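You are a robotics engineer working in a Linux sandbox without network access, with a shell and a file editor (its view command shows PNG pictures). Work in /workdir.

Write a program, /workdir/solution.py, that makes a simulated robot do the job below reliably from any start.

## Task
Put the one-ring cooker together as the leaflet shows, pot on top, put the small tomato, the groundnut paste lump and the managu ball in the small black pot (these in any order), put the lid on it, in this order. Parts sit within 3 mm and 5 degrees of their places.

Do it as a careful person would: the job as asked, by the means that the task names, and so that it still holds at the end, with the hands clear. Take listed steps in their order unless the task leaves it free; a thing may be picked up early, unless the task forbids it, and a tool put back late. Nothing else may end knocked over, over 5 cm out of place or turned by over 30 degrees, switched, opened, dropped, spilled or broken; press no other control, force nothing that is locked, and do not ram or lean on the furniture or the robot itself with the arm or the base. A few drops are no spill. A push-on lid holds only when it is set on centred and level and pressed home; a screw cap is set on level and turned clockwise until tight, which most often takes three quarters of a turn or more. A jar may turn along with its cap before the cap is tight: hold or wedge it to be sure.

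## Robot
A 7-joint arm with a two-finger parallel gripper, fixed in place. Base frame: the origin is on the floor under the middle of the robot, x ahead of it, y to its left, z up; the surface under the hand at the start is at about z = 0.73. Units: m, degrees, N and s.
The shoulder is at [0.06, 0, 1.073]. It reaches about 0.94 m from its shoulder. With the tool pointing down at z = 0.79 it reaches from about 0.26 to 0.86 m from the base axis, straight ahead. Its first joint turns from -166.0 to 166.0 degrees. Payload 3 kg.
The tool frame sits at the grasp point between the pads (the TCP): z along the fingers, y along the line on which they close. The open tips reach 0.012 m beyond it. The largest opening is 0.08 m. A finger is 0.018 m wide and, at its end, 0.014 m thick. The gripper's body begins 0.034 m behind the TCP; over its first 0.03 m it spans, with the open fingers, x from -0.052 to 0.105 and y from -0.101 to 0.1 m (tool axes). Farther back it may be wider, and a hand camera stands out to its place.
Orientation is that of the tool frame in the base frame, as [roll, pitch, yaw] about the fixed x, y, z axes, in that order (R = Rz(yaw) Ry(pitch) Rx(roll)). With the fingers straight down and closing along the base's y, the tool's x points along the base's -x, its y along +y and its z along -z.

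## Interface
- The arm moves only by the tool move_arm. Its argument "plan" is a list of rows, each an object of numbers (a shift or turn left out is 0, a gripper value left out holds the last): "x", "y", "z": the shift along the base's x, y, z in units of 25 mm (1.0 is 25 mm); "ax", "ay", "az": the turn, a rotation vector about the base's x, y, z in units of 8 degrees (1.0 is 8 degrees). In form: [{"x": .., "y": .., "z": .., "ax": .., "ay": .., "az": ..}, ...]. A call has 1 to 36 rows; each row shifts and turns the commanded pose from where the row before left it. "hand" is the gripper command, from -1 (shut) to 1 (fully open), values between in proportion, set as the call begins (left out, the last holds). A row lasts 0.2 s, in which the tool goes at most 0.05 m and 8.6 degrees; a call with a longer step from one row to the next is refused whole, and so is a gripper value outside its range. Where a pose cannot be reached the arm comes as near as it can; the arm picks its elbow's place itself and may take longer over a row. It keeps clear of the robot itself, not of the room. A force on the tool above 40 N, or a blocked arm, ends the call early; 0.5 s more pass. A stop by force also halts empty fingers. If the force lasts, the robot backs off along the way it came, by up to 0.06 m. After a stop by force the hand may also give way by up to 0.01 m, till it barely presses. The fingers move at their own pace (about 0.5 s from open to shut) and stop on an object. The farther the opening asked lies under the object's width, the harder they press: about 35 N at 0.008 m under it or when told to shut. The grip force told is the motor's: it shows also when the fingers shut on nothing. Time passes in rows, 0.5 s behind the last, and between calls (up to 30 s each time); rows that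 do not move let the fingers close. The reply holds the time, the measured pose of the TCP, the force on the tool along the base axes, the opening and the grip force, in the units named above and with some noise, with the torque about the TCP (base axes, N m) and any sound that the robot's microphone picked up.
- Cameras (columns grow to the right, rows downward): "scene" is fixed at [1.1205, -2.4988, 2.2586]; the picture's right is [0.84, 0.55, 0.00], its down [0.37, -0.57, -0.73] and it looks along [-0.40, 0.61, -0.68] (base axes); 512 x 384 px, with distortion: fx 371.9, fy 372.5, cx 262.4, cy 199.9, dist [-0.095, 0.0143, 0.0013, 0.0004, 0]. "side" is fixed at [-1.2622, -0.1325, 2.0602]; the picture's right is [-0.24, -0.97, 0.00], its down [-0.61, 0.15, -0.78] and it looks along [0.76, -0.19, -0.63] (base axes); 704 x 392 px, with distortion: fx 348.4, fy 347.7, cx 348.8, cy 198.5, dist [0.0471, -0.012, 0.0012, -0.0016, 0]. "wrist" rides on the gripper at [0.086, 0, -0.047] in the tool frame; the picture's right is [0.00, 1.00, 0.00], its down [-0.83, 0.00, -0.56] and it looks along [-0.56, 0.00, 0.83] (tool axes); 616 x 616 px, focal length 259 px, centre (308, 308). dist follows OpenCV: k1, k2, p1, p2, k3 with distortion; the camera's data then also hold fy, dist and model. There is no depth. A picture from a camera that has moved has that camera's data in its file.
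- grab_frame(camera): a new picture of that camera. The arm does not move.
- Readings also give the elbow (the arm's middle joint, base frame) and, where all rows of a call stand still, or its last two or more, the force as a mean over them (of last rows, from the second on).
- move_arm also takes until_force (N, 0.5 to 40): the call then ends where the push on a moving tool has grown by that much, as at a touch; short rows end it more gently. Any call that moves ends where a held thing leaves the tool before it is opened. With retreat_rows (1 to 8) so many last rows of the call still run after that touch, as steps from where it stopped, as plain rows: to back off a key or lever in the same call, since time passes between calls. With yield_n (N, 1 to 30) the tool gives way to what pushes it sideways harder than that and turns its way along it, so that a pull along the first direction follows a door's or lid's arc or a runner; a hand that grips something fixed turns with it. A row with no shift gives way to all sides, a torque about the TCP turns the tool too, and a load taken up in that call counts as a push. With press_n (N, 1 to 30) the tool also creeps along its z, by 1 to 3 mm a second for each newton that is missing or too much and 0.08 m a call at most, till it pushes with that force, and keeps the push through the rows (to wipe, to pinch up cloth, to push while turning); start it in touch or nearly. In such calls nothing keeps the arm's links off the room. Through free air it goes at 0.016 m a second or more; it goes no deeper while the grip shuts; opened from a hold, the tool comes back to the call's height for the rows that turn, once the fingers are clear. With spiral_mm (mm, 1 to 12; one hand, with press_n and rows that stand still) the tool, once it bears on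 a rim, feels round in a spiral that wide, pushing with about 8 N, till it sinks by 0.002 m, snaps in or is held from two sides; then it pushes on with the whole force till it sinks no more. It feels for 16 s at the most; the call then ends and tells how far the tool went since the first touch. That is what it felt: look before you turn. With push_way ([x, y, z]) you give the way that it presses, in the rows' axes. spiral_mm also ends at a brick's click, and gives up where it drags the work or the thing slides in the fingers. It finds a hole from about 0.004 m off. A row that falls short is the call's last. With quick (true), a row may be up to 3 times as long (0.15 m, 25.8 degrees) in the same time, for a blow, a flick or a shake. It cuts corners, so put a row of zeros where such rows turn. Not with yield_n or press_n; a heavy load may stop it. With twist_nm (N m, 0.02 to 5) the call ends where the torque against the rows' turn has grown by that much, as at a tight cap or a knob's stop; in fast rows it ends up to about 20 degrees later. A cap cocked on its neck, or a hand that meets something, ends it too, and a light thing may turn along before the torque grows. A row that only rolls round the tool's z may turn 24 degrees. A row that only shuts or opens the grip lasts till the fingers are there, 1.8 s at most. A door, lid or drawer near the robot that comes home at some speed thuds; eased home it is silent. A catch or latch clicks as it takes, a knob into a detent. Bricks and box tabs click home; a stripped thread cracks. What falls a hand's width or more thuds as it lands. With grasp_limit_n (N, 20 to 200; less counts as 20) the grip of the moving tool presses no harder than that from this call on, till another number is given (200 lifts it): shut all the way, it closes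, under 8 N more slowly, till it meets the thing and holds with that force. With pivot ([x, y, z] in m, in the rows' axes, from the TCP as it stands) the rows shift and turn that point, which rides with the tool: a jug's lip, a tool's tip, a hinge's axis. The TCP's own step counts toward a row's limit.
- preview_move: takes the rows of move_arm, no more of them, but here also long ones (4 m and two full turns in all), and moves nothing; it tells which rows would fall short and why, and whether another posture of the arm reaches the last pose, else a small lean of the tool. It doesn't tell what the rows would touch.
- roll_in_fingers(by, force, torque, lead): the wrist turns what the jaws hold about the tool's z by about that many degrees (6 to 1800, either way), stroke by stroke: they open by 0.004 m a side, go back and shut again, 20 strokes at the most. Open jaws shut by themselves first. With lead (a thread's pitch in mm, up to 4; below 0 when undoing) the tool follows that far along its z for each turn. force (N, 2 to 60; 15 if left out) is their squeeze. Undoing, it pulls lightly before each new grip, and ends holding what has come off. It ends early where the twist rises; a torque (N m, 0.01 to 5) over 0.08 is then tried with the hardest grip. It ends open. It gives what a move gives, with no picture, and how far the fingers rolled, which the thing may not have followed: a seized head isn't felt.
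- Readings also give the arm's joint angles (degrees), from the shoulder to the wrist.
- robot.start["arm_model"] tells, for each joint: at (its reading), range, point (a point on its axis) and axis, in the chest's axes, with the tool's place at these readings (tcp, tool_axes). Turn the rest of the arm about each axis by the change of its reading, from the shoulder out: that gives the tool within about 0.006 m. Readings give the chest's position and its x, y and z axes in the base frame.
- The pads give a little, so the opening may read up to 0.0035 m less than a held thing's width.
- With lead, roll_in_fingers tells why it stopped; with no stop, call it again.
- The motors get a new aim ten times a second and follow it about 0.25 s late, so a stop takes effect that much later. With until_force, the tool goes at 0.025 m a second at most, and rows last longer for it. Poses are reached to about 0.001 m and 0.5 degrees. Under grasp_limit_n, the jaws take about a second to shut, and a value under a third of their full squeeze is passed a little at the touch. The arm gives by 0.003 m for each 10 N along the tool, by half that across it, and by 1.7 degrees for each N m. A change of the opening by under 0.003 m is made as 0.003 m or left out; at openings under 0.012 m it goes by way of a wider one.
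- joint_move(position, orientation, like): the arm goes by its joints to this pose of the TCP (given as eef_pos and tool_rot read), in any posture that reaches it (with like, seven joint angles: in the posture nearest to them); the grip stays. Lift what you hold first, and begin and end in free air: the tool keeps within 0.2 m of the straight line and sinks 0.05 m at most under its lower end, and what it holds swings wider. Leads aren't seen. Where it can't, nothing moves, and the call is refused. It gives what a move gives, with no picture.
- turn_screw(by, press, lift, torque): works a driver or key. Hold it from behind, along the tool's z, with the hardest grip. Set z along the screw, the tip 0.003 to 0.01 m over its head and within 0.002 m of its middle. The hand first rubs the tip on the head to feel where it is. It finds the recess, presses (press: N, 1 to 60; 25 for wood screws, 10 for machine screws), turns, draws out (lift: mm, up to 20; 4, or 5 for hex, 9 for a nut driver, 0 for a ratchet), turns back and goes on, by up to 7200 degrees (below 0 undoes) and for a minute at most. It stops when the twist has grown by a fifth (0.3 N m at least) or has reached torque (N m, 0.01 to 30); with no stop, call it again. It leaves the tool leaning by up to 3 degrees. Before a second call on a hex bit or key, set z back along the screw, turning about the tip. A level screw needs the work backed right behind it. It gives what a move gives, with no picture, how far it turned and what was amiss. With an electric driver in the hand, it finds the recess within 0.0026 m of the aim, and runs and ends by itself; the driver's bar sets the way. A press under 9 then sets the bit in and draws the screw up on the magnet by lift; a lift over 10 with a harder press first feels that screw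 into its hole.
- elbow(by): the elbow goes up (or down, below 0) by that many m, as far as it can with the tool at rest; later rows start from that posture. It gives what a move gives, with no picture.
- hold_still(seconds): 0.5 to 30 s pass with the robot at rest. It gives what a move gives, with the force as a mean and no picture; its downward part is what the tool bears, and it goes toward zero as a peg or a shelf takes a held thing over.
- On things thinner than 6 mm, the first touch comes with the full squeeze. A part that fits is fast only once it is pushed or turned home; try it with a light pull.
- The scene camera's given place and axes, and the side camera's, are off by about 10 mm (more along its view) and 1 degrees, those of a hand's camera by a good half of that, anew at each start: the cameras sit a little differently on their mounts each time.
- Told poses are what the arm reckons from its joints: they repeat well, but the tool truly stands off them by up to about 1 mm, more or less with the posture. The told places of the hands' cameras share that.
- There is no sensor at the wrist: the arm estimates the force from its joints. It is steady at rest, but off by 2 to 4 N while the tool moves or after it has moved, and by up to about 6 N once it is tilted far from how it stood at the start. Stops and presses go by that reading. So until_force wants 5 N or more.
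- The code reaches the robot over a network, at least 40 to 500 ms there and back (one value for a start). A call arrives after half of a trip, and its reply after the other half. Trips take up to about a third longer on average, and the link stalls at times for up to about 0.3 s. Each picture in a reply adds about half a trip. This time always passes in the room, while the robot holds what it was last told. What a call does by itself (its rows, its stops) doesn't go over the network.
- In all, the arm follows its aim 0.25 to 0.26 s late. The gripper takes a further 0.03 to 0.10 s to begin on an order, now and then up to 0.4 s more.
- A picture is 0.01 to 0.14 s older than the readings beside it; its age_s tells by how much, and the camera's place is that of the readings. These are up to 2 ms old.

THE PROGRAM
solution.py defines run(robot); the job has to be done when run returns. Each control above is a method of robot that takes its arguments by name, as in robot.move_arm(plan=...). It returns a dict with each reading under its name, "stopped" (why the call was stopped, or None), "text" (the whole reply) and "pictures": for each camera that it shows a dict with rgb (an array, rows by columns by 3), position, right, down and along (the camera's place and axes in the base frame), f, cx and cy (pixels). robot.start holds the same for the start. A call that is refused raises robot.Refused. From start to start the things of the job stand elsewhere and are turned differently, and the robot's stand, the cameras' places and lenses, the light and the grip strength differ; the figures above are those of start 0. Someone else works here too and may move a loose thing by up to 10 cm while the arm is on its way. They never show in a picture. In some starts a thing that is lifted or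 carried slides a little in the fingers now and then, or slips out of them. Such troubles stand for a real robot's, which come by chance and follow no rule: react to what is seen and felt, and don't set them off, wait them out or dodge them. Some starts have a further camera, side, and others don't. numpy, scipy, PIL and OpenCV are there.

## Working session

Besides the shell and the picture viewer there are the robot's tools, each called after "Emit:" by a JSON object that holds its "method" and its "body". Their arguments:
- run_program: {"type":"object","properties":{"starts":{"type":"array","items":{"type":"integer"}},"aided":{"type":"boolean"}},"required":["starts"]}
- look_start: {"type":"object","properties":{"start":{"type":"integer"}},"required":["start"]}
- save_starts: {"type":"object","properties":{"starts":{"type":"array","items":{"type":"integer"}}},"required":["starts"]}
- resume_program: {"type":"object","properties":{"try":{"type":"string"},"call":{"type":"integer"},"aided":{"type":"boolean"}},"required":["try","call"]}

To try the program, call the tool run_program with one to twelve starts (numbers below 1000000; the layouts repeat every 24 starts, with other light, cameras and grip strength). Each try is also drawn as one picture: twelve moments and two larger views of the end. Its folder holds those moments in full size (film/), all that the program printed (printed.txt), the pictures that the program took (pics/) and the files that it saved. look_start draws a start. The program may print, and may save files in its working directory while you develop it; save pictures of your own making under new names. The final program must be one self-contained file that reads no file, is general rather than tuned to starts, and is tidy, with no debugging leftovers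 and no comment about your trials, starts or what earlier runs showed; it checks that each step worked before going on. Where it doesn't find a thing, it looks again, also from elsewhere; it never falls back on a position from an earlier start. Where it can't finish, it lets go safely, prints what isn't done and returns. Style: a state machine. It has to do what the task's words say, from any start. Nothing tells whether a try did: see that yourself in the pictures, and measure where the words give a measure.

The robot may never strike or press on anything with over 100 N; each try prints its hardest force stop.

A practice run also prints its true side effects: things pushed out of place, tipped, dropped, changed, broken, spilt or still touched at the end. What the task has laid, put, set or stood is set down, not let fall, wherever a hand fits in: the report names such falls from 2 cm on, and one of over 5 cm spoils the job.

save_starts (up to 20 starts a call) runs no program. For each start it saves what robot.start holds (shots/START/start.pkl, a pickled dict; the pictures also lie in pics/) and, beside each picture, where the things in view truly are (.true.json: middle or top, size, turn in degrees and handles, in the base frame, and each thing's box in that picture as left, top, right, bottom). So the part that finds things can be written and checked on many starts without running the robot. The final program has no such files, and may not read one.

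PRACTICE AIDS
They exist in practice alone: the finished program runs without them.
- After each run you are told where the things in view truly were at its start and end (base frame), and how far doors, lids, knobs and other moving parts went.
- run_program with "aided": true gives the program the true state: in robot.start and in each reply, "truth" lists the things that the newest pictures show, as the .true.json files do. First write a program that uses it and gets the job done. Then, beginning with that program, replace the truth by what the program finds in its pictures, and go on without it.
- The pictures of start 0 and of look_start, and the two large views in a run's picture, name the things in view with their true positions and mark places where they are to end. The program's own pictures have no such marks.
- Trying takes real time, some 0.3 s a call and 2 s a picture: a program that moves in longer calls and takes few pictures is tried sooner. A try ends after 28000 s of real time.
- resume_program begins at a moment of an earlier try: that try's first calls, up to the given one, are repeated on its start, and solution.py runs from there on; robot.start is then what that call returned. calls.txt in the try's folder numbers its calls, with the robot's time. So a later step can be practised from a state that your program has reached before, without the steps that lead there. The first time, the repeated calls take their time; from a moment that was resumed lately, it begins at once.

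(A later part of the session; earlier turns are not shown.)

```bash
cd /workdir && ls && ls src dev && wc -l src/*.py && md5sum solution.py final_v11.py && ls runs | tail -30
```

```text
dev
final_v10.py
final_v11.py
mont.py
pics
runs
shots
show.py
solution.py
src
src_v10
src_v11
src_v4
src_v5
src_v6
src_v7
src_v8
src_v9
start0
v
dev:
base.py
build.py
cal10.pkl
col.py
dims.py
e1.py
e2.py
e3.py
e4.py
e5.py
e6.py
ed.py
fk.py
harness.py
layouts.py
lg.sh
lib.py
ortho.py
p_base.py
p_depth.py
p_flip.py
p_flip2.py
p_food.py
p_force.py
p_fric.py
p_go.py
p_insp.py
p_jump.py
p_lunge.py
p_min.py
p_pinch.py
p_rake.py
p_roll.py
p_steps.py
p_str.py
p_up.py
p_wedge.py
probe_head.py
proto.py
proto2.py
resume.py
shape.pkl
shape.py
sheet.py
shim.py
sift_cal.py
sol.py
t_a.py
t_b.py
t_bias.py
t_bias2.py
t_c.py
t_c2.py
t_c3.py
t_cal.py
t_cast.py
t_clut.py
t_col.py
t_dims.py
t_edge.py
t_empty.py
t_far.py
t_far2.py
t_far3.py
t_far4.py
t_far5.py
t_far6.py
t_fb.py
t_fb2.py
t_food.py
t_gap.py
t_grid.py
t_h2.py
t_held.py
t_inpot.py
t_j.py
t_ladder.py
t_land.py
t_lip.py
t_mc.py
t_meas.py
t_moved.py
t_moves.py
t_pitch.py
t_plan.py
t_rake.py
t_rake2.py
t_rake3.py
t_rod.py
t_shape.py
t_shape2.py
t_slips.py
t_spot.py
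t_stat.py
t_teeth.py
t_teeth2.py
t_teeth3.py
t_text.py
t_touch.py
t_tumb.py
t_up.py
t_up2.py
t_up3.py
t_w2.py
t_w3.py
t_wedge.py
t_why.py
t_wrist.py
vm.py
x5.npy
x5b.npy

src:
a_geometry.py
b_models.py
c_vision.py
d_plan.py
e_arm.py
f_job.py
  128 src/a_geometry.py
  141 src/b_models.py
  363 src/c_vision.py
  381 src/d_plan.py
  106 src/e_arm.py
  674 src/f_job.py
 1793 total
8eef974f7590967c26517d9c5e094298  solution.py
9de049cd794f43b49cf37bcde519c636  final_v11.py
110_start1029
110_start1030
110_start1031
111_start1030
112_start1030
112_start132
112_start156
112_start166
112_start180
112_start181
112_start223
112_start224
112_start225
112_start226
112_start227
112_start228
113_start2004
113_start2005
113_start2006
113_start2007
113_start2008
113_start2009
113_start2010
113_start2011
113_start2012
113_start2013
113_start2014
113_start2015
114_start2004
114_start2010
```

```bash
cd /workdir && python3 dev/sheet.py 113_start2010,0.686,0.446 113_start2014,0.75,-0.02; ls runs/113_start2004 runs/113_start2004/pics | head -100; grep -n -i "force\|stop" runs/113_start2004/calls.txt | head -20
```

```text
113_start2010 24
113_start2014 16
runs/113_start2004:
calls.txt
film
film.png
pics
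printed.txt
solution.py

runs/113_start2004/pics:
000_scene.json
000_scene.png
000_side.json
000_side.png
000_wrist.json
000_wrist.png
004_wrist.json
004_wrist.png
006_wrist.json
006_wrist.png
009_wrist.json
009_wrist.png
011_wrist.json
011_wrist.png
014_wrist.json
014_wrist.png
016_wrist.json
016_wrist.png
019_wrist.json
019_wrist.png
021_wrist.json
021_wrist.png
024_wrist.json
024_wrist.png
027_wrist.json
027_wrist.png
029_wrist.json
029_wrist.png
037_wrist.json
037_wrist.png
040_wrist.json
040_wrist.png
050_wrist.json
050_wrist.png
053_wrist.json
053_wrist.png
058_wrist.json
058_wrist.png
061_wrist.json
061_wrist.png
070_wrist.json
070_wrist.png
081_wrist.json
081_wrist.png
084_wrist.json
084_wrist.png
086_wrist.json
086_wrist.png
089_wrist.json
089_wrist.png
099_wrist.json
099_wrist.png
107_wrist.json
107_wrist.png
110_wrist.json
110_wrist.png
112_wrist.json
112_wrist.png
114_wrist.json
114_wrist.png
122_wrist.json
122_wrist.png
124_wrist.json
124_wrist.png
132_wrist.json
132_wrist.png
134_wrist.json
134_wrist.png
138_wrist.json
138_wrist.png
140_wrist.json
140_wrist.png
182_wrist.json
182_wrist.png
185_wrist.json
185_wrist.png
194_wrist.json
194_wrist.png
198_wrist.json
198_wrist.png
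201_wrist.json
201_wrist.png
244_wrist.json
244_wrist.png
251_wrist.json
251_wrist.png
255_wrist.json
255_wrist.png
257_wrist.json
257_wrist.png
290_wrist.json
```

View /workdir/v/a.png

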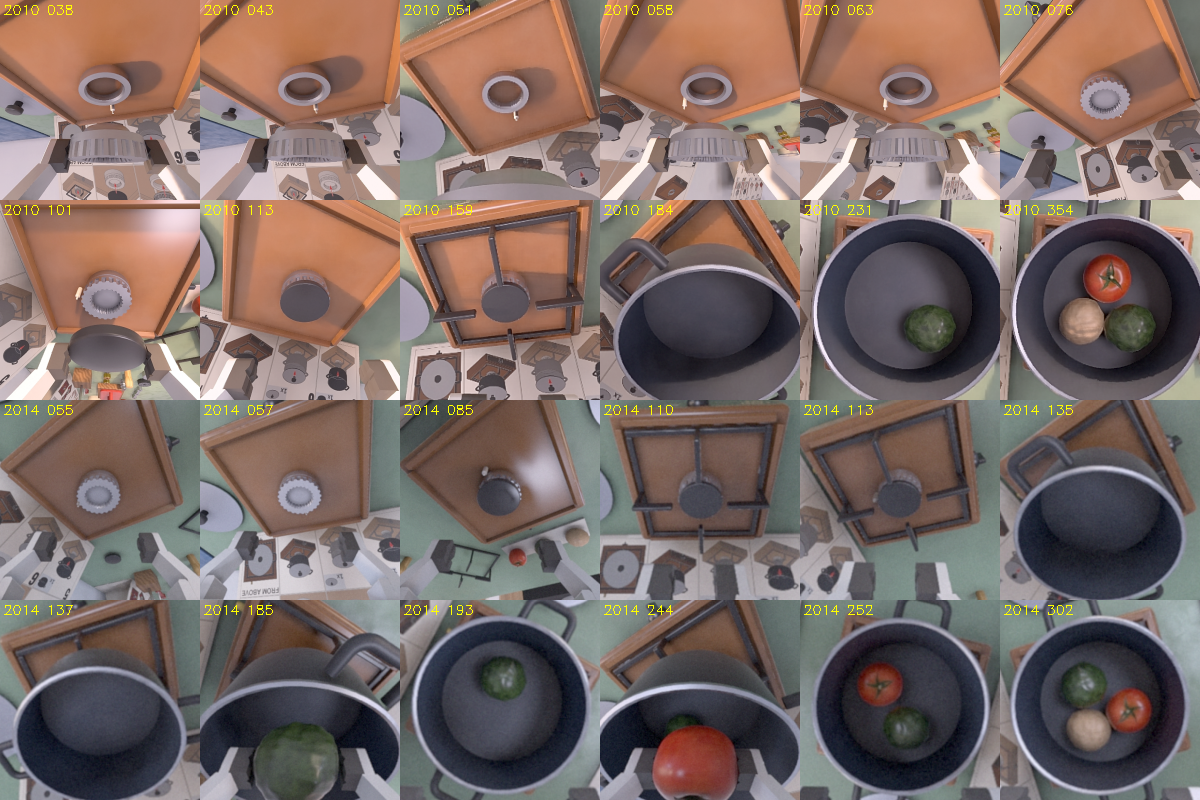

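```bash
cd /workdir && cat src/e_arm.py && sed -n 1,330p src/f_job.py
```

```text
# ------------------------------------------------------------------ the arm

class Arm:
    """Moves the robot between poses and keeps its last readings."""

    def __init__(self, robot):
        self.robot, self.bias, self.misfits = robot, np.zeros(3), []
        self.note(robot.start)
        camera = camera_pose(robot.start['pictures']['wrist'])
        self.mount = Pose(CAMERA, self.tool.R.T @ camera.R)
        self.align(camera)

    def note(self, reply):
        rotation = Rotation.from_euler('xyz', reply['tool_rot'], degrees=True)
        self.told = Pose(np.array(reply['eef_pos']), rotation.as_matrix())
        self.tool, self.elbow = Pose(self.told.p + self.bias, self.told.R), np.array(reply['elbow'])
        self.opening, self.squeeze = reply['opening'], reply['finger_force']
        self.stopped = bool(reply['stopped']) or 'leant on' in reply['text']

    def align(self, camera):
        """Fits the camera's place on the hand and the bias of the arm's readings to how the two have disagreed."""
        self.misfits.append(np.c_[self.told.R, np.eye(3, 2), camera.p - self.told(CAMERA)])
        rows, misfit = np.hsplit(np.vstack(self.misfits), [5])
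        offsets = np.linalg.solve(rows.T @ rows + 0.03 * np.eye(5), rows.T @ misfit)[:, 0]
        self.mount.p, self.bias = CAMERA + offsets[:3], np.r_[offsets[3:], 0]

    def follow(self, path, **options):
        """Runs through the poses, one to a row, and comes to rest. False if it was stopped."""
        rows = []
        for before, after in zip([self.tool, *path], path):
            rotation = Rotation.from_matrix(after.R @ before.R.T).as_rotvec(degrees=True)
            values = [*(after.p - before.p) / 0.025, *rotation / 8]
            rows.append(dict(zip(('x', 'y', 'z', 'ax', 'ay', 'az'), map(float, values))))
        rows += [{}, {}]
        for first in range(0, len(rows), 36):
            self.note(self.robot.move_arm(plan=rows[first:first + 36], **options))
            if self.stopped:
                return False
        return True

    def go(self, *targets, pace=0.04, **options):
        """Goes through the targets, at most `pace` metres to a row. True if it arrived."""
        path = []
        for start, end in zip([self.tool, *targets], targets):
            a, b = course(start), course(end)
            length = np.linalg.norm((b - a)[:3] * [np.radians(max(a[1], b[1])), 1, 1])
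            turning = abs(b[3] - a[3]) + np.linalg.norm((b - a)[4:])
            steps = np.ones(int(max(length / pace, turning / 7.5)) + 1)
            if len(steps) > 1 and pace > 0.005:
                steps = np.r_[0.5, steps[1:], 0.5]
            path += between(start, end, np.cumsum(steps) / steps.sum())
        return self.follow(path, **options) and self.near(targets[-1], 0.004, 2.5)

    def near(self, target, distance, angle):
        return np.linalg.norm(self.tool.p - target.p) < distance and self.tool.angle_to(target) < angle

    def settle(self, target):
        """Takes out what is left of the way to a pose; the joints stick, so whole corrections overshoot."""
        for _ in range(4):
            if self.near(target, 0.0007, 0.6) or not self.near(target, 0.01, 5):
                break
            if not self.follow(between(self.tool, target, [0.7])):
                return False
        return self.near(target, 0.002, 1.5)

    def raise_elbow(self):
        """Brings the elbow back to the top of its circle, for which the moves are planned."""
        if abs(swivel(self.tool, self.elbow)) > 12:
            self.note(self.robot.elbow(by=0.2))

    def set_opening(self, width):
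        self.note(self.robot.move_arm(plan=[{}] * 3, hand=grip_command(width)))

    def pinch(self, width):
        """Closes to a width by the jaws' least stroke. Less is asked, so that a firm thing does not hold them up."""
        self.set_opening(width + 0.003)
        self.set_opening(self.opening - 0.0022)

    def shut(self, force):
        for _ in range(3):  # a stop by force halts the fingers
            self.note(self.robot.move_arm(plan=[{}] * 8, hand=-1.0, grasp_limit_n=force))
            if not self.stopped:
                break

    def drag(self, shift, force):
        """Moves sideways while bearing down with a force."""
        press = {'press_n': force, 'push_way': [0, 0, -1]}
        if self.follow([self.tool] * 2, **press):
            self.go(self.tool.moved(shift), pace=0.0025, until_force=20, **press)

    def steady_squeeze(self):
        """The grip force as a mean of several readings."""
        return np.mean([self.squeeze, *(self.robot.hold_still(seconds=0.5)['finger_force'] for _ in range(3))])

    def picture(self, lens):
        picture = self.robot.grab_frame(camera='wrist')['pictures']['wrist']
        if not lens.calibrated:
            self.align(camera_pose(picture))
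        self.tool = camera_pose(picture) @ self.mount.inverse()
        return View(picture, self.tool, self.opening, lens)


def grip_command(width):
    return float(np.clip(width / 0.04 - 1, -1, 1))


# ------------------------------------------------------------------ the job

class State(Enum):
    FIND_COOKER = auto()
    SURVEY = auto()
    CHOOSE = auto()
    SEARCH = auto()
    APPROACH = auto()
    INSPECT = auto()
    NUDGE = auto()
    BORROW = auto()
    GRASP = auto()
    CARRY = auto()
    LINE_UP = auto()
    RAKE = auto()
    SET_DOWN = auto()
    TURN_OVER = auto()
    VERIFY = auto()
    RECOVER = auto()
    LOSS = auto()
    FINISH = auto()
    END = auto()


HIGH = TABLE + 0.39
HOVER = 0.05
BARE = ('table', 'leaf')
ALONG = np.linspace(0.2, 1, 5)
TIGHT = 5.0
JAW_STEP = 0.00094
VISITS = {State.FIND_COOKER: 2, State.SEARCH: 8, State.APPROACH: 16, State.NUDGE: 4, State.BORROW: 3,
          State.CARRY: 12, State.VERIFY: 5}


class Job:
    """The state machine. Each state is a method of the same name that returns the next state."""

    def __init__(self, robot):
        self.arm, self.lens = Arm(robot), Lens()
        self.ways = ways_to_hold()
        self.poses, self.clutter = {}, None
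        self.done, self.visits = [], Counter()
        self.kind = None    # the thing being worked on
        self.way = None     # how it is to be held
        self.grip = None    # its pose in the tool frame while it is held
        self.origin = None  # the hand's pose where it was taken
        self.goal = None    # the hand's pose where it is to be let go
        self.errand = None  # what the pan support is borrowed for
        self.failed = []    # poses of the hand that have led nowhere

    def run(self):
        state = State.FIND_COOKER
        while state is not State.END:
            self.visits[state, self.kind] += 1
            if self.visits[state, self.kind] > VISITS.get(state, np.inf):
                state = State.FINISH
            try:
                state = getattr(self, state.name.lower())()
            except (self.arm.robot.Refused, ValueError, cv2.error) as trouble:
                print(f'Cannot go on from {state.name}: {trouble}')
                state = State.END if state is State.FINISH else State.FINISH
        missing = ', '.join(kind.name for kind in JOB if kind not in self.done)
        print(f'Not in place: {missing}' if missing else 'The cooker is built, the pot is filled and covered.')

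    # -------------------------------------------------------------- states

    def find_cooker(self):
        self.arm.go(self.arm.tool.raised(max(0, HIGH - self.arm.tool.p[2])), hand=1.0)
        views = []
        for heading in (np.clip(azimuth(self.arm.tool.p), -60, 60), 0, -45, -80, 45, 80):
            if not self.arm.go(hand_pose(polar(heading, 0.45, HIGH), heading)):
                break
            views.append(self.arm.picture(self.lens))
            self.lens.table = table_colour(views)
            if self.lens.table is None:
                continue
            for likeness, pose in spot(views[-1:], COOKER, polar(heading, 0.6, TABLE), 0.5, TABLE, BARE):
                facing_away = level(pose.p, azimuth(pose.p) + wrap(pose.yaw - azimuth(pose.p), 90))
                leeway = Leeway((0.02, 0.02, 0.01), (1e-3, 1e-3, 5))
                poses = fit(views[-1:], {COOKER: facing_away}, {COOKER: leeway}, 0.015)
                if likeness > 0.25 and agreement(views[-1:], COOKER, poses)[0] > 0.75:
                    self.poses = {COOKER: level([*poses[COOKER].p[:2], TABLE], poses[COOKER].yaw)}
                    return State.SURVEY
        return State.FIND_COOKER

    def survey(self):
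        """Looks over the table, calibrates the camera on the cooker and finds everything else."""
        views = self.overview()
        cooker = self.poses[COOKER].p
        for spin in (100, -80):
            if self.arm.go(looking_at(cooker + DECK * UP, 0.25, azimuth(cooker) + spin)):
                views.append(self.arm.picture(self.lens))
        if len(views) < 5:
            return State.FINISH
        self.lens.table = table_colour(views)
        self.poses = fit(views, self.poses, {COOKER: resting(COOKER)}, 0.015, calibrate=True)
        if agreement(views, COOKER, self.poses)[0] < 0.7:
            self.lens.mount = Pose(np.zeros(3))
            return State.FIND_COOKER
        self.lens.calibrated = True
        for view in views:
            view.mask_hand()
        for kind in JOB:
            self.locate(views[:6], kind, self.workplace(), 0.55, anywhere=False)
        rigid = {kind: resting(kind) for kind in self.poses if kind not in FOODS}
        self.poses = fit(views, self.poses, rigid, 0.002, calibrate=True)
        self.clutter = Clutter(self.workplace())
        for view in views:
            self.clutter.carve(view, self.poses)
        self.clutter.forget(self.poses)
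        self.clutter.lean_leaflet(self.poses[COOKER])
        return State.CHOOSE

    def choose(self):
        self.kind, self.failed = next((kind for kind in JOB if kind not in self.done), None), []
        if self.kind is None:
            return State.FINISH
        return State.APPROACH if self.kind in self.poses else State.SEARCH

    def search(self):
        """Looks for the thing round the place where it was last, in the pot, and then all over the table."""
        last = self.poses.pop(self.kind, None)
        if last is not None:
            ground = np.array([*last.p[:2], TABLE + 0.03])
            if self.locate_either_side(self.look_round(ground, 0.33, 3), ground, 0.25):
                return State.APPROACH
        if self.kind in FOODS and POT in self.done:
            if self.locate(self.look_into_pot(), self.kind, self.poses[POT].p, 0.06):
                return State.APPROACH
        self.arm.go(self.arm.tool.raised(max(0, HIGH - self.arm.tool.p[2])))
        return State.APPROACH if self.locate_either_side(self.overview(), self.workplace(), 0.6) else State.SEARCH

    def approach(self):
        """Comes down over the thing in two steps, and looks each time whether it is still there."""
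        if self.kind in FOODS and in_pot(self.poses[self.kind], self.poses[POT]):
            return State.VERIFY
        self.way = self.plan()
        if (self.way is None or self.way.drag is not None) and not self.visits[State.INSPECT, self.kind]:
            return State.INSPECT
        if self.way is None:
            return State.BORROW if self.kind in OTHER_SIDE and SUPPORT in self.poses else State.SEARCH
        for height in (0.10, 0.04):
            before = self.poses[self.kind]
            above = (before @ self.way.hand).raised(height)
            if not self.travel(above, hand=grip_command(self.way.opening)):
                self.failed.append(above)
                return State.RECOVER
            if not self.track([self.look()], self.kind):
                self.failed.append(above)
                return State.SEARCH
            if gap(before.p, self.poses[self.kind].p) > 0.005 or before.angle_to(self.poses[self.kind]) > 6:
                return State.APPROACH
        if not self.has_room(self.poses[self.kind] @ self.way.hand):
            self.failed.append(above)
            return State.APPROACH
        return State.GRASP if self.way.drag is None else State.NUDGE

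    def inspect(self):
        """Looks at a tight corner from the left and the right, to learn better what room there is."""
        point = self.poses[self.kind].p
        radius = min(gap(point, SHOULDER), 0.76)
        for side in (1, -1):
            heading = azimuth(point) + side * np.degrees(0.2 / radius)
            if self.travel(hand_pose(polar(heading, radius, HIGH - 0.06), heading - 80 * side)):
                self.look()
        return State.APPROACH

    def nudge(self):
        """Draws a thing out of a tight corner with the shut fingertips on its top."""
        pose = self.poses[self.kind]
        hand = pose @ self.way.hand
        if not self.touch_down(hand, 0.01):
            self.failed.append(hand)
            return State.RECOVER
        start = self.arm.tool
        self.arm.drag(self.way.drag, 7)
        self.poses[self.kind] = pose.moved((self.arm.tool.p - start.p) * [1, 1, 0])
        self.arm.go(self.arm.tool.raised(0.05), pace=0.015)
        return State.APPROACH

    def borrow(self):
        """Sends for the pan support as a rake, where a disc lies beyond the fingers' reach."""
        terrain, options = self.terrain(self.kind, SUPPORT), []
        for after, drag in self.drags(self.terrain(self.kind))[:8]:
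            errand = Errand(self.kind, drag, self.poses[SUPPORT])
            options += [(after + way.cost + cost, errand) for way in self.ways[SUPPORT][:12]
                        for cost, _ in errand.landings(way.hand, self.poses, terrain)]
        cost, errand = min(options, key=lambda option: option[0], default=(np.inf, None))
        if cost == np.inf:
            return State.SEARCH
        self.kind, self.errand, self.failed = SUPPORT, errand, []
        return State.APPROACH

    def grasp(self):
        hand = self.poses[self.kind] @ self.way.hand
        if not (self.straddle(hand) and (self.take_gently(hand) if self.kind in FOODS else self.take_firmly())):
            self.failed.append(hand)
            self.arm.set_opening(self.way.opening)
            return State.RECOVER
        self.grip, self.origin = self.way.grip, hand
        return State.CARRY

    def carry(self):
        if not self.arm.go(self.arm.tool.raised(0.02), pace=0.005):
            return State.RECOVER
        cost, landing = self.best_landing(self.grip.inverse(), self.terrain(self.kind), self.arm.tool)
        if cost == np.inf:
            return State.FINISH
        if not (self.travel(landing.raised(HOVER), pace=0.025) and self.has_room(landing)):
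            self.failed.append(landing)
            return State.RECOVER
        self.goal = landing
        return State.TURN_OVER if self.kind in UPTURNED else State.LINE_UP

    def line_up(self):
        """Measures the held thing and its place by sight, until the one is over the other."""
        kind = self.kind
        for _ in range(3):
            view = self.look()
            if not self.still_held(view):
                return State.LOSS
            there = self.measure([view], self.landmarks())
            if not there and self.visits[State.LINE_UP, kind] == 1:
                return State.RECOVER
            if kind in FOODS or self.errand:
                self.goal = self.best_landing(self.grip.inverse(), self.terrain(kind), self.arm.tool)[1]
            else:
                self.goal = seat(kind, self.poses, (view.tool @ self.grip).yaw) @ self.grip.inverse()
            if self.goal and self.arm.near(self.goal.raised(HOVER), 0.005, 2):
                break
            if not (self.goal and self.travel(self.goal.raised(HOVER), pace=0.01)):
                return State.RECOVER
        return State.RAKE if self.errand and self.errand.drag is not None else State.SET_DOWN

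    def rake(self):
        """Lowers a corner of the pan support behind the disc, draws the disc nearer and eases off it."""
        disc, drag = self.errand.disc, self.errand.drag
        self.arm.go(self.goal, pace=0.003, until_force=6)
        if not self.arm.near(self.goal, 0.005, 3):
            self.failed.append(self.goal)
            return State.RECOVER
        outward = across(self.poses[disc].p - (self.goal @ self.grip).p, UP)
        self.arm.go(self.goal.moved(drag), pace=0.004, until_force=10)
        self.poses[disc] = self.poses[disc].moved((self.arm.tool.p - self.goal.p + 0.009 * outward) * [1, 1, 0])
        self.errand.drag, self.failed = None, []
        self.arm.go(self.arm.tool.moved(0.018 * outward), pace=0.004, until_force=10)
        return State.CARRY

    def set_down(self):
        """Lowers the held thing until it is in its place, and lets go."""
        if not (self.lower_food() if self.kind in FOODS else self.lower_part()):
            return State.RECOVER
        self.poses[self.kind], self.grip = self.arm.tool @ self.grip, None
        self.arm.set_opening(max(self.arm.opening + 0.007, release_opening(self.kind)))
        self.arm.go(self.arm.tool.raised(0.03), pace=0.005)
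        self.arm.go(self.arm.tool.raised(0.06))
        if self.errand:
            self.kind, self.errand = self.errand.disc, None
            return State.APPROACH
        return State.VERIFY

    def turn_over(self):
        """Puts an upturned disc down; on its rim it is rolled past upright, so that it topples the right way up."""
        if not self.touch_down(self.goal, 0.012):
            self.failed.append(self.goal)
            return State.RECOVER
        disc, ahead = self.arm.tool @ self.grip, across(self.arm.tool.R[:, 0], UP)
        if disc.tilt > 45:
            self.arm.drag((0.016 + 0.0285 * disc.R[2, 2]) * ahead, 15)
        self.poses[self.kind], self.grip = disc, None
        self.arm.set_opening(release_opening(self.kind))
        self.arm.go(self.arm.tool.raised(0.08), pace=0.01)
        if disc.tilt > 45:
            self.sweep(self.arm.tool.p, ahead)
        return State.SEARCH

    def verify(self):
        """Measures where the thing has come to rest; what is not in its place is taken again."""
        kind = self.kind
        if kind in FOODS:
            views = self.look_into_pot()
            self.measure(views, self.landmarks())
            for each in [other for other in FOODS if other in self.done] + [kind]:
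                inside = self.locate(views, each, self.poses[POT].p, 0.06) and in_pot(self.poses[each], self.poses[POT])
            if not inside:
                return State.SEARCH
            if not self.seated(POT, 0.0028):
                self.done.remove(POT)
        else:
            views = self.look_round(self.poses[kind].p + kind.height / 2 * UP, 0.13 + kind.radius, 2)
            self.measure(views, self.landmarks())
            self.poses[kind] = level([*self.poses[kind].p[:2], seat(kind, self.poses, 0).p[2]], self.poses[kind].yaw)
            if not self.track(views, kind):
                return State.SEARCH
            if not self.seated(kind, 0.0018 if self.visits[State.VERIFY, kind] < 3 else 0.0027):
                return State.APPROACH
        self.done.append(kind)
        return State.CHOOSE

    def recover(self):
        """After a step that failed: backs off, and sees whether the thing is still held and the cooker still there."""
        self.arm.go(self.arm.tool.raised(0.04), pace=0.015)
        if self.grip is None:
            return State.APPROACH
        if not self.still_held(self.look()):
            return State.LOSS
        if self.visits[State.LINE_UP, self.kind] and not self.errand:
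            views = self.look_round(self.poses[COOKER].p + DECK * UP, 0.33, 2, pitches=(0,))
            if agreement(views, COOKER, self.poses)[0] < 0.75:
                self.track(views, COOKER)
        return State.CARRY

    def loss(self):
        """The thing has slipped out of the hand, and is sought from there."""
        self.grip, self.failed = None, []
        self.arm.set_opening(0.08)
        return State.SEARCH

    def finish(self):
        """Puts back what is still held and takes the hand clear."""
        if self.grip is not None:
            if self.travel(self.origin.raised(0.02), pace=0.025):
                self.arm.go(self.origin.raised(-0.002), pace=0.001, until_force=5)
            else:
                self.arm.go(self.arm.tool.raised(TABLE - self.arm.tool.p[2]), pace=0.002, until_force=5)
            self.grip = None
            self.arm.set_opening(release_opening(self.kind))
        self.arm.go(self.arm.tool.raised(max(0, HIGH - 0.07 - self.arm.tool.p[2])))
        heading = azimuth(self.arm.tool.p)
```

```bash
cd /workdir && sed -n 330,674p src/f_job.py
```

```text
        heading = azimuth(self.arm.tool.p)
        self.arm.go(hand_pose(polar(heading, 0.45, HIGH), heading + 45))
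        return State.END

    # -------------------------------------------------------------- looking

    def workplace(self):
        return self.poses[COOKER]([-0.1, 0, 0])

    def landmarks(self):
        """The things by which the held one is put in its place."""
        if self.errand:
            return (self.errand.disc,)
        return (COOKER, POT) if self.kind in FOODS else SEATS[self.kind].parents

    def overview(self):
        """Pictures of the table from the robot's side and from above its far part."""
        heading, radius = azimuth(self.poses[COOKER].p), gap(self.poses[COOKER].p, SHOULDER)
        near = [hand_pose(polar(heading + off, 0.45, HIGH), heading + off) for off in (-33, 0, 33)]
        far = [hand_pose(polar(heading + off, min(radius + 0.04, 0.82), HIGH - 0.06), heading + off + 180, 30)
               for off in (23, 0, -23)]
        return [self.arm.picture(self.lens) for pose in near + far if self.arm.go(pose)]

    def look(self):
        """Takes a picture, and notes from it what is free and whether anything has been moved."""
        view = self.arm.picture(self.lens)
        if self.grip is not None:
            self.poses[self.kind] = self.arm.tool @ self.grip
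        for kind in [kind for kind in self.poses if kind not in (COOKER, self.kind, *self.done)]:
            share, tried = agreement([view], kind, self.poses)
            if tried > 50 and share < 0.2:
                self.locate([view], kind, self.poses[kind].p, 0.13, anywhere=False)
        self.clutter.carve(view, self.poses)
        return view

    def look_round(self, point, distance, count, pitches=(0, 15, 30)):
        """Pictures of a point from so many different sides."""
        terrain, views, spins = self.terrain(None if self.grip is None else self.kind), [], []
        heading = azimuth(point)
        options = [(spin, looking_at(point - nearer * unit(heading), distance + farther, spin, pitch),
                    30 * (farther + nearer) + 0.02 * abs(pitch - pitches[0]))
                   for spin, pitch, farther, nearer
                   in product(heading + np.arange(-90, 181, 15), pitches, (0, 0.05, 0.1), (0, 0.35 * distance))]
        options = [(spin, pose, cost + terrain.cost(pose.raised(-0.02), 0.08)) for spin, pose, cost in options
                   if stretch(pose) < FULL_STRETCH and terrain.shortfall(pose(self.load()))[-1] < 0]
        for _ in range(count):
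            now = course(self.arm.tool)[3]
            rated = [(cost + 0.005 * abs(spin - now), spin, pose) for spin, pose, cost in options
                     if cost < np.inf and all(abs(spin - other) > 70 for other in spins)]
            if rated:
                _, spin, pose = min(rated, key=lambda option: option[0])
                spins.append(spin)
                if self.travel(pose):
                    views.append(self.look())
        return views or [self.look()]

    def look_into_pot(self):
        return self.look_round(self.poses[POT].p + 0.03 * UP, 0.26, 1, pitches=(30, 22))

    def rests(self, kind, anywhere):
        """What the thing may lie on: (height, colours round it, the thing that bounds the place)."""
        rests = [(TABLE + BOARD, ('white', 'table'), None)] if kind in FOODS else []
        if kind not in FOODS or anywhere:
            rests.append((TABLE, BARE, None))
        if anywhere:
            rests.append((TABLE + DECK, ('brown', 'red', 'black', 'table'), COOKER))
            if kind in FOODS and POT in self.poses:
                rests.append((self.poses[POT].p[2] + POT_FLOOR, tuple(set(PAINTS) - {kind.marks[0][0]}), POT))
            if kind in SEATS and all(parent in self.poses for parent in SEATS[kind].parents):
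                rests.append((seat(kind, self.poses, 0).p[2], ('brown', 'red', 'black', 'table'), COOKER))
        return rests

    def sightings(self, views, kind, near, within, anywhere):
        """Where the thing shows within a distance of a point: [(share of its outline, pose)], the likeliest first."""
        found = []
        for height, ground, holder in self.rests(kind, anywhere) if views else []:
            for likeness, pose in spot(views, kind, near, within, height, ground):
                if likeness < (0.2 if holder is POT else 0.3 if kind in FOODS else 0.1):
                    continue
                if holder and gap(pose.p, self.poses[holder].p) > holder.radius:
                    continue
                for leeway, trust in [(resting(kind), 1)] + [(askew(kind), 0.8)] * (anywhere and len(views) > 1):
                    poses = fit(views, self.poses | {kind: pose}, {kind: leeway}, 0.006)
                    share = agreement(views, kind, poses)[0]
                    plain = share > enough(kind) or holder is POT  # in the black pot the colour alone tells
                    if plain and poses[kind].p[2] > TABLE - 0.005 and not self.lookalike(views, kind, poses[kind]):
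                        found.append((share * trust * np.sqrt(likeness), share, poses[kind]))
        return [option[1:] for option in sorted(found, key=lambda option: -option[0])]

    def lookalike(self, views, kind, pose):
        """Whether what fits a disc's outline is that disc with its other side up, or a burr of the mill."""
        if kind in (CAP, UPTURNED_CAP) and shows_spigot(views, kind, pose) != (kind in UPTURNED):
            return True
        if kind is CROWN and toothless(views, pose):
            return True
        return self.clutter.covers(pose.p) if kind in UPTURNED else kind in OTHER_SIDE and has_bore(views, kind, pose)

    def locate(self, views, kind, near, within, anywhere=True, better_than=0):
        """Finds the thing within a distance of a point. True if it was found."""
        for share, pose in self.sightings(views, kind, near, within, anywhere):
            if share > better_than:
                self.shift(kind, pose)
                if self.clutter:
                    self.clutter.forget({kind: self.poses[kind]})
                return True
        return False

    def locate_either_side(self, views, near, within):
        """Finds the thing being worked on, whichever way up it lies. True if it was found."""
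        sides = [kind for kind in (self.kind, OTHER_SIDE.get(self.kind)) if kind]
        for kind in sorted(sides, key=lambda side: side in UPTURNED):
            if self.locate(views, kind, near, within):
                self.kind = kind
                return True
        return False

    def shift(self, kind, pose):
        """Notes a thing's new pose; what stands on the cooker goes with it."""
        if kind is COOKER:
            pose = level(pose.p, self.poses[COOKER].yaw + wrap(pose.yaw - self.poses[COOKER].yaw, 90))
            for part in self.done:
                self.poses[part] = pose @ self.poses[COOKER].inverse() @ self.poses[part]
        self.poses[kind] = pose

    def track(self, views, kind):
        """Measures a thing that should be about where it was, or else looks close by. True if it was seen."""
        guesses = [(self.poses[kind], resting(kind), 0.006, 0), (self.poses[kind], askew(kind), 0.006, 0.08)]
        share, pose = best_fit(views, self.poses, kind, guesses[:len(views)])
        if paint_share(views, kind, pose) <= 0.2 or kind is CROWN and toothless(views, pose):
            share = 0
        if kind in FOODS and share < 0.7 and paint_share(views, kind, self.poses[kind]) > 0.7:
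            return True  # a food that lies askew fits its outline poorly, but its colour shows that it is there
        if share < 0.75 and self.locate(views, kind, self.poses[kind].p, 0.13, len(views) > 1, better_than=share + 0.1):
            return True
        if share > enough(kind):
            self.shift(kind, pose)
        return share > enough(kind)

    def measure(self, views, kinds):
        """Makes the poses of things that stand still more exact, as far as they show. False if one has gone."""
        there = True
        for kind in kinds:
            leeway = Leeway((0.001, 0.001, 1e-5), (1e-3, 1e-3, 1) if kind.period else NO_TURN)
            poses = fit(views, self.poses, {kind: leeway}, 0.003)
            share, tried = agreement(views, kind, poses)
            if share > enough(kind) and tried > 30:
                old, new = self.poses[kind], poses[kind]
                trust = 0.25 if kind is COOKER and self.done else 1  # only its ring is sharp, and that gets covered
                self.shift(kind, level(old.p + trust * (new.p - old.p), old.yaw + trust * wrap(new.yaw - old.yaw)))
            there &= share > 0.5 or tried < 100
        return there

    def seated(self, kind, tolerance):
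        pose = self.poses[kind]
        place = seat(kind, self.poses, pose.yaw)
        twist = abs(wrap(pose.yaw - place.yaw)) if kind.period else 0
        return gap(pose.p, place.p) < tolerance and abs(pose.p[2] - place.p[2]) < 0.0025 and max(pose.tilt, twist) < 3.5

    def still_held(self, view):
        """Whether the thing is in the hand; if so, its pose there is measured."""
        kind = self.kind
        if kind not in FOODS and self.arm.squeeze < 8:
            self.arm.shut(20)
        if kind not in FOODS and self.arm.opening < 0.5 * HELD_WIDTH[kind]:
            return False
        give = {POT: (2, 0.5, 4), **dict.fromkeys(FOODS, NO_TURN)}.get(kind, (0.3, 0.5, 1))
        steady = Leeway((0.0012, 0.0008, 0.001), give, view.tool)
        slid = Leeway((0.004, 0.001, 0.005), NO_TURN if kind in FOODS else (give[0], 6, 5), view.tool)
        cases = ((0, steady, 0.002, 0), (0, slid, 0.006 + 0.08 * kind.radius, 0.12), (0.01, slid, 0.004, 0.14))
        guesses = [(view.tool @ level([0, 0, out], twist) @ self.grip, *case)
                   for twist in ((0, -4, 4) if kind is POT else (0,)) for out, *case in cases]
        share, pose = best_fit([view], self.poses, kind, guesses)
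        unseen = kind in FOODS and (share < 0.5 or paint_share([view], kind, pose) < 0.2)
        if unseen and self.arm.steady_squeeze() < 0.3:
            return False
        if share > enough(kind) - 0.15:
            self.poses[kind] = by_its_teeth(view, pose) if kind is CROWN else pose
            self.grip = view.tool.inverse() @ self.poses[kind]
        return True

    # -------------------------------------------------------------- planning and moving

    def terrain(self, *without):
        return Terrain(self.clutter, {kind: pose for kind, pose in self.poses.items() if kind not in without})

    def shunned(self, tool):
        """A cost for poses like those that have led nowhere."""
        return 4 * sum(gap(tool.p, other.p) < 0.03 and tool.angle_to(other) < 20 for other in self.failed)

    def best_landing(self, hand, terrain, start):
        if self.errand:
            options = self.errand.landings(hand, self.poses, self.terrain(SUPPORT, self.errand.disc))
        else:
            options = landings(self.kind, hand, self.poses, terrain)
        spin = course(start)[3]
        rated = [(cost + self.shunned(tool) + 0.004 * abs(course(tool)[3] - spin), tool)
                 for cost, tool in options if cost < np.inf]
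        return min(rated, key=lambda option: option[0], default=(np.inf, None))

    def rated_ways(self, ways, pose, terrain):
        """The ways to bring the hand to a thing with their costs, the best first."""
        tools = [pose @ way.hand for way in ways]
        costs = [way.cost + terrain.cost(tool, way.opening) + self.shunned(tool) for way, tool in zip(ways, tools)]
        return sorted(zip(costs, ways), key=lambda option: option[0])

    def plan(self):
        """The way to hold the thing that leaves most room, both where it lies and where it is to go."""
        terrain, pose = self.terrain(self.kind), self.poses[self.kind]
        rated = self.rated_ways(self.ways[self.kind], pose, terrain)
        if rated[0][0] > TIGHT and self.kind in (*OTHER_SIDE, LID) and pose.p[2] < TABLE + 0.005:
            way = self.plan_drag(rated[0][0], terrain)
            if way is not None:
                return way
        lowest, best = np.inf, None
        for cost, way in rated[:120 if self.kind in SEATS else 1]:
            if cost >= lowest:
                break
            cost += self.best_landing(way.grip.inverse(), terrain, pose @ way.hand)[0]
            if cost < lowest:
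                lowest, best = cost, way
        return best

    def drags(self, terrain):
        """Shifts of the thing over free table, with the cost of a grasp after each: [(cost, shift)], the best first."""
        kind, pose, middle, found = self.kind, self.poses[self.kind], self.workplace(), []
        for length, heading in product((0.03, 0.06, 0.09), range(0, 360, 15)):
            drag = length * unit(heading)
            free = all(terrain.shortfall(pose(kind.points) + share * drag)[0] < 0 for share in ALONG)
            if free and gap(pose.p + drag, middle) < gap(pose.p, middle) + 0.02:
                cost = self.rated_ways(self.ways[kind][1::6], pose.moved(drag), terrain)[0][0]
                found.append((cost + 15 * length, drag))
        return sorted(found, key=lambda option: option[0])

    def plan_drag(self, present, terrain):
        """A way to draw the thing with the fingertips to where a grasp costs less than at present, or None."""
        pose, options = self.poses[self.kind], []
        ways = self.rated_ways([*presses(self.kind)], pose, terrain)[:40]
        for (after, drag), (cost, way) in product(self.drags(terrain)[:8], ways):
            on_the_way = [terrain.cost((pose @ way.hand).moved(share * drag), 0) for share in ALONG]
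            options.append((after + max(cost, *on_the_way), way, drag))
        cost, way, drag = min(options, key=lambda option: option[0], default=(np.inf, None, None))
        return Grasp(way.hand, 0, cost, drag=drag) if cost < present else None

    def has_room(self, target):
        """Whether the arm, with its elbow as it stands, will keep clear of things at a pose."""
        points = arm_points(target, [swivel(self.arm.tool, self.arm.elbow)])
        return self.terrain(self.kind).shortfall(points)[0] < 0.004

    def load(self):
        """Points under the fingers and what they hold, in the tool frame."""
        held = [] if self.grip is None else [self.grip(underside(self.kind))]
        return np.vstack([finger_points(0.03), finger_points(0.08), *held])

    def travel(self, target, pace=0.04, **options):
        """Goes to a pose: up, across over everything on the way, and down."""
        start, load = self.arm.tool, self.load()
        if gap(start.p, target.p) < 0.006 and start.angle_to(target) < 7:
            return self.arm.go(target, pace=min(pace, 0.02), **options)
        terrain = self.terrain(None if self.grip is None else self.kind)
        height = max(pose.p[2] + terrain.shortfall(np.vstack([arm_points(pose, range(-60, 61, 30)), pose(load)]))[-1]
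                     for pose in between(start, target, np.linspace(0, 1, 40)))
        stops = [pose.raised(max(0, height - pose.p[2])) for pose in (start, target)]
        if not self.arm.go(*stops, pace=pace, **options):
            return False
        self.arm.raise_elbow()
        return height <= target.p[2] or self.arm.go(target, pace=pace)

    def touch_down(self, hand, slack):
        """Lowers the hand till it bears on something. True if that is at most `slack` above the pose."""
        above = hand.raised(0.012)
        if not (self.arm.go(above, pace=0.005, until_force=12) and self.arm.settle(above)):
            return False
        self.arm.go(self.arm.tool.raised(-0.02), pace=0.001, until_force=5)
        return self.arm.stopped and self.arm.tool.p[2] - hand.p[2] < slack

    def sweep(self, point, ahead):
        """Passes the shut fingertips over a place, so that a disc that has stayed on its rim falls ahead."""
        over, terrain = hand_pose([*point[:2], TABLE + 0.057], course(self.arm.tool)[3]), self.terrain(self.kind)
        start, end = over.moved(-0.035 * ahead), over.moved(0.025 * ahead)
        if terrain.cost(start, 0) + terrain.cost(end, 0) < np.inf and self.arm.go(start.raised(0.04), hand=-1.0):
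            self.arm.go(start, end, pace=0.004, until_force=8)
            self.arm.go(self.arm.tool.raised(0.04), hand=1.0)

    def straddle(self, hand):
        """Lowers the open fingers to either side of a thing. True if they got there."""
        return self.arm.go(hand.raised(0.033), hand, pace=0.004, until_force=8) and self.arm.settle(hand)

    def take_firmly(self):
        self.arm.set_opening(HELD_WIDTH[self.kind] + 0.005)
        self.arm.shut(20 if self.kind in UPTURNED else 100)  # a disc swivels between the pads as it is turned over
        return abs(self.arm.opening - HELD_WIDTH[self.kind]) < 0.003

    def take_gently(self, hand):
        """Narrows the jaws on a food step by step, each time from a wider opening, until they lift it.

        Jaws that are held up on their way bite too hard, and then the food is let go at once.
        """
        arm = self.arm
        widest, needed, most = FOOD_HOLD[self.kind]
        needed *= 0.85 if self.visits[State.GRASP, self.kind] > 1 else 1
        arm.set_opening(widest)
        width = arm.opening
        for _ in range(14):
            width -= JAW_STEP
            arm.set_opening(width + 7 * JAW_STEP)
            if self.kind is PASTE:
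                arm.set_opening(width)
            else:
                arm.pinch(width)
            if arm.squeeze > most or arm.opening < width - 1.9 * JAW_STEP:
                return False
            if self.kind is PASTE:  # it gives way slowly, and the next step starts from where it has got to
                width = max(arm.opening, width - JAW_STEP)
            if arm.steady_squeeze() > 0.7 * needed:
                arm.go(hand.raised(0.008), pace=0.002)
                if arm.steady_squeeze() > needed:
                    return True
                arm.go(hand, pace=0.002, until_force=8)
        return False

    def lower_part(self):
        """True if the part has come to bear at the height of its seat."""
        slack = 0.0035 if self.visits[State.SET_DOWN, self.kind] < 3 else 0.008
        if self.kind is CAP:  # the fingertips meet the crown just before the cap is home
            slack += 0.002
        return self.touch_down(self.goal, slack) and self.arm.opening > 0.5 * HELD_WIDTH[self.kind]

    def lower_food(self):
        """True if the hand has gone about as deep into the pot as it can."""
        if self.arm.go(self.goal.raised(0.012), pace=0.004, until_force=7):
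            self.arm.go(self.goal.raised(-0.0025), pace=0.0015, until_force=5)
        return self.arm.tool.p[2] - self.goal.p[2] < 0.012


def enough(kind):
    """The share of a thing's outline that has to be seen for it to count as found."""
    return 0.6 if kind in (*OTHER_SIDE, LID) else 0.45


def underside(kind):
    return np.vstack([kind.points, lattice((-1, 1), (-1, 1), 0, 0.25) * kind.radius * 0.7])


def run(robot):
    Job(robot).run()
```

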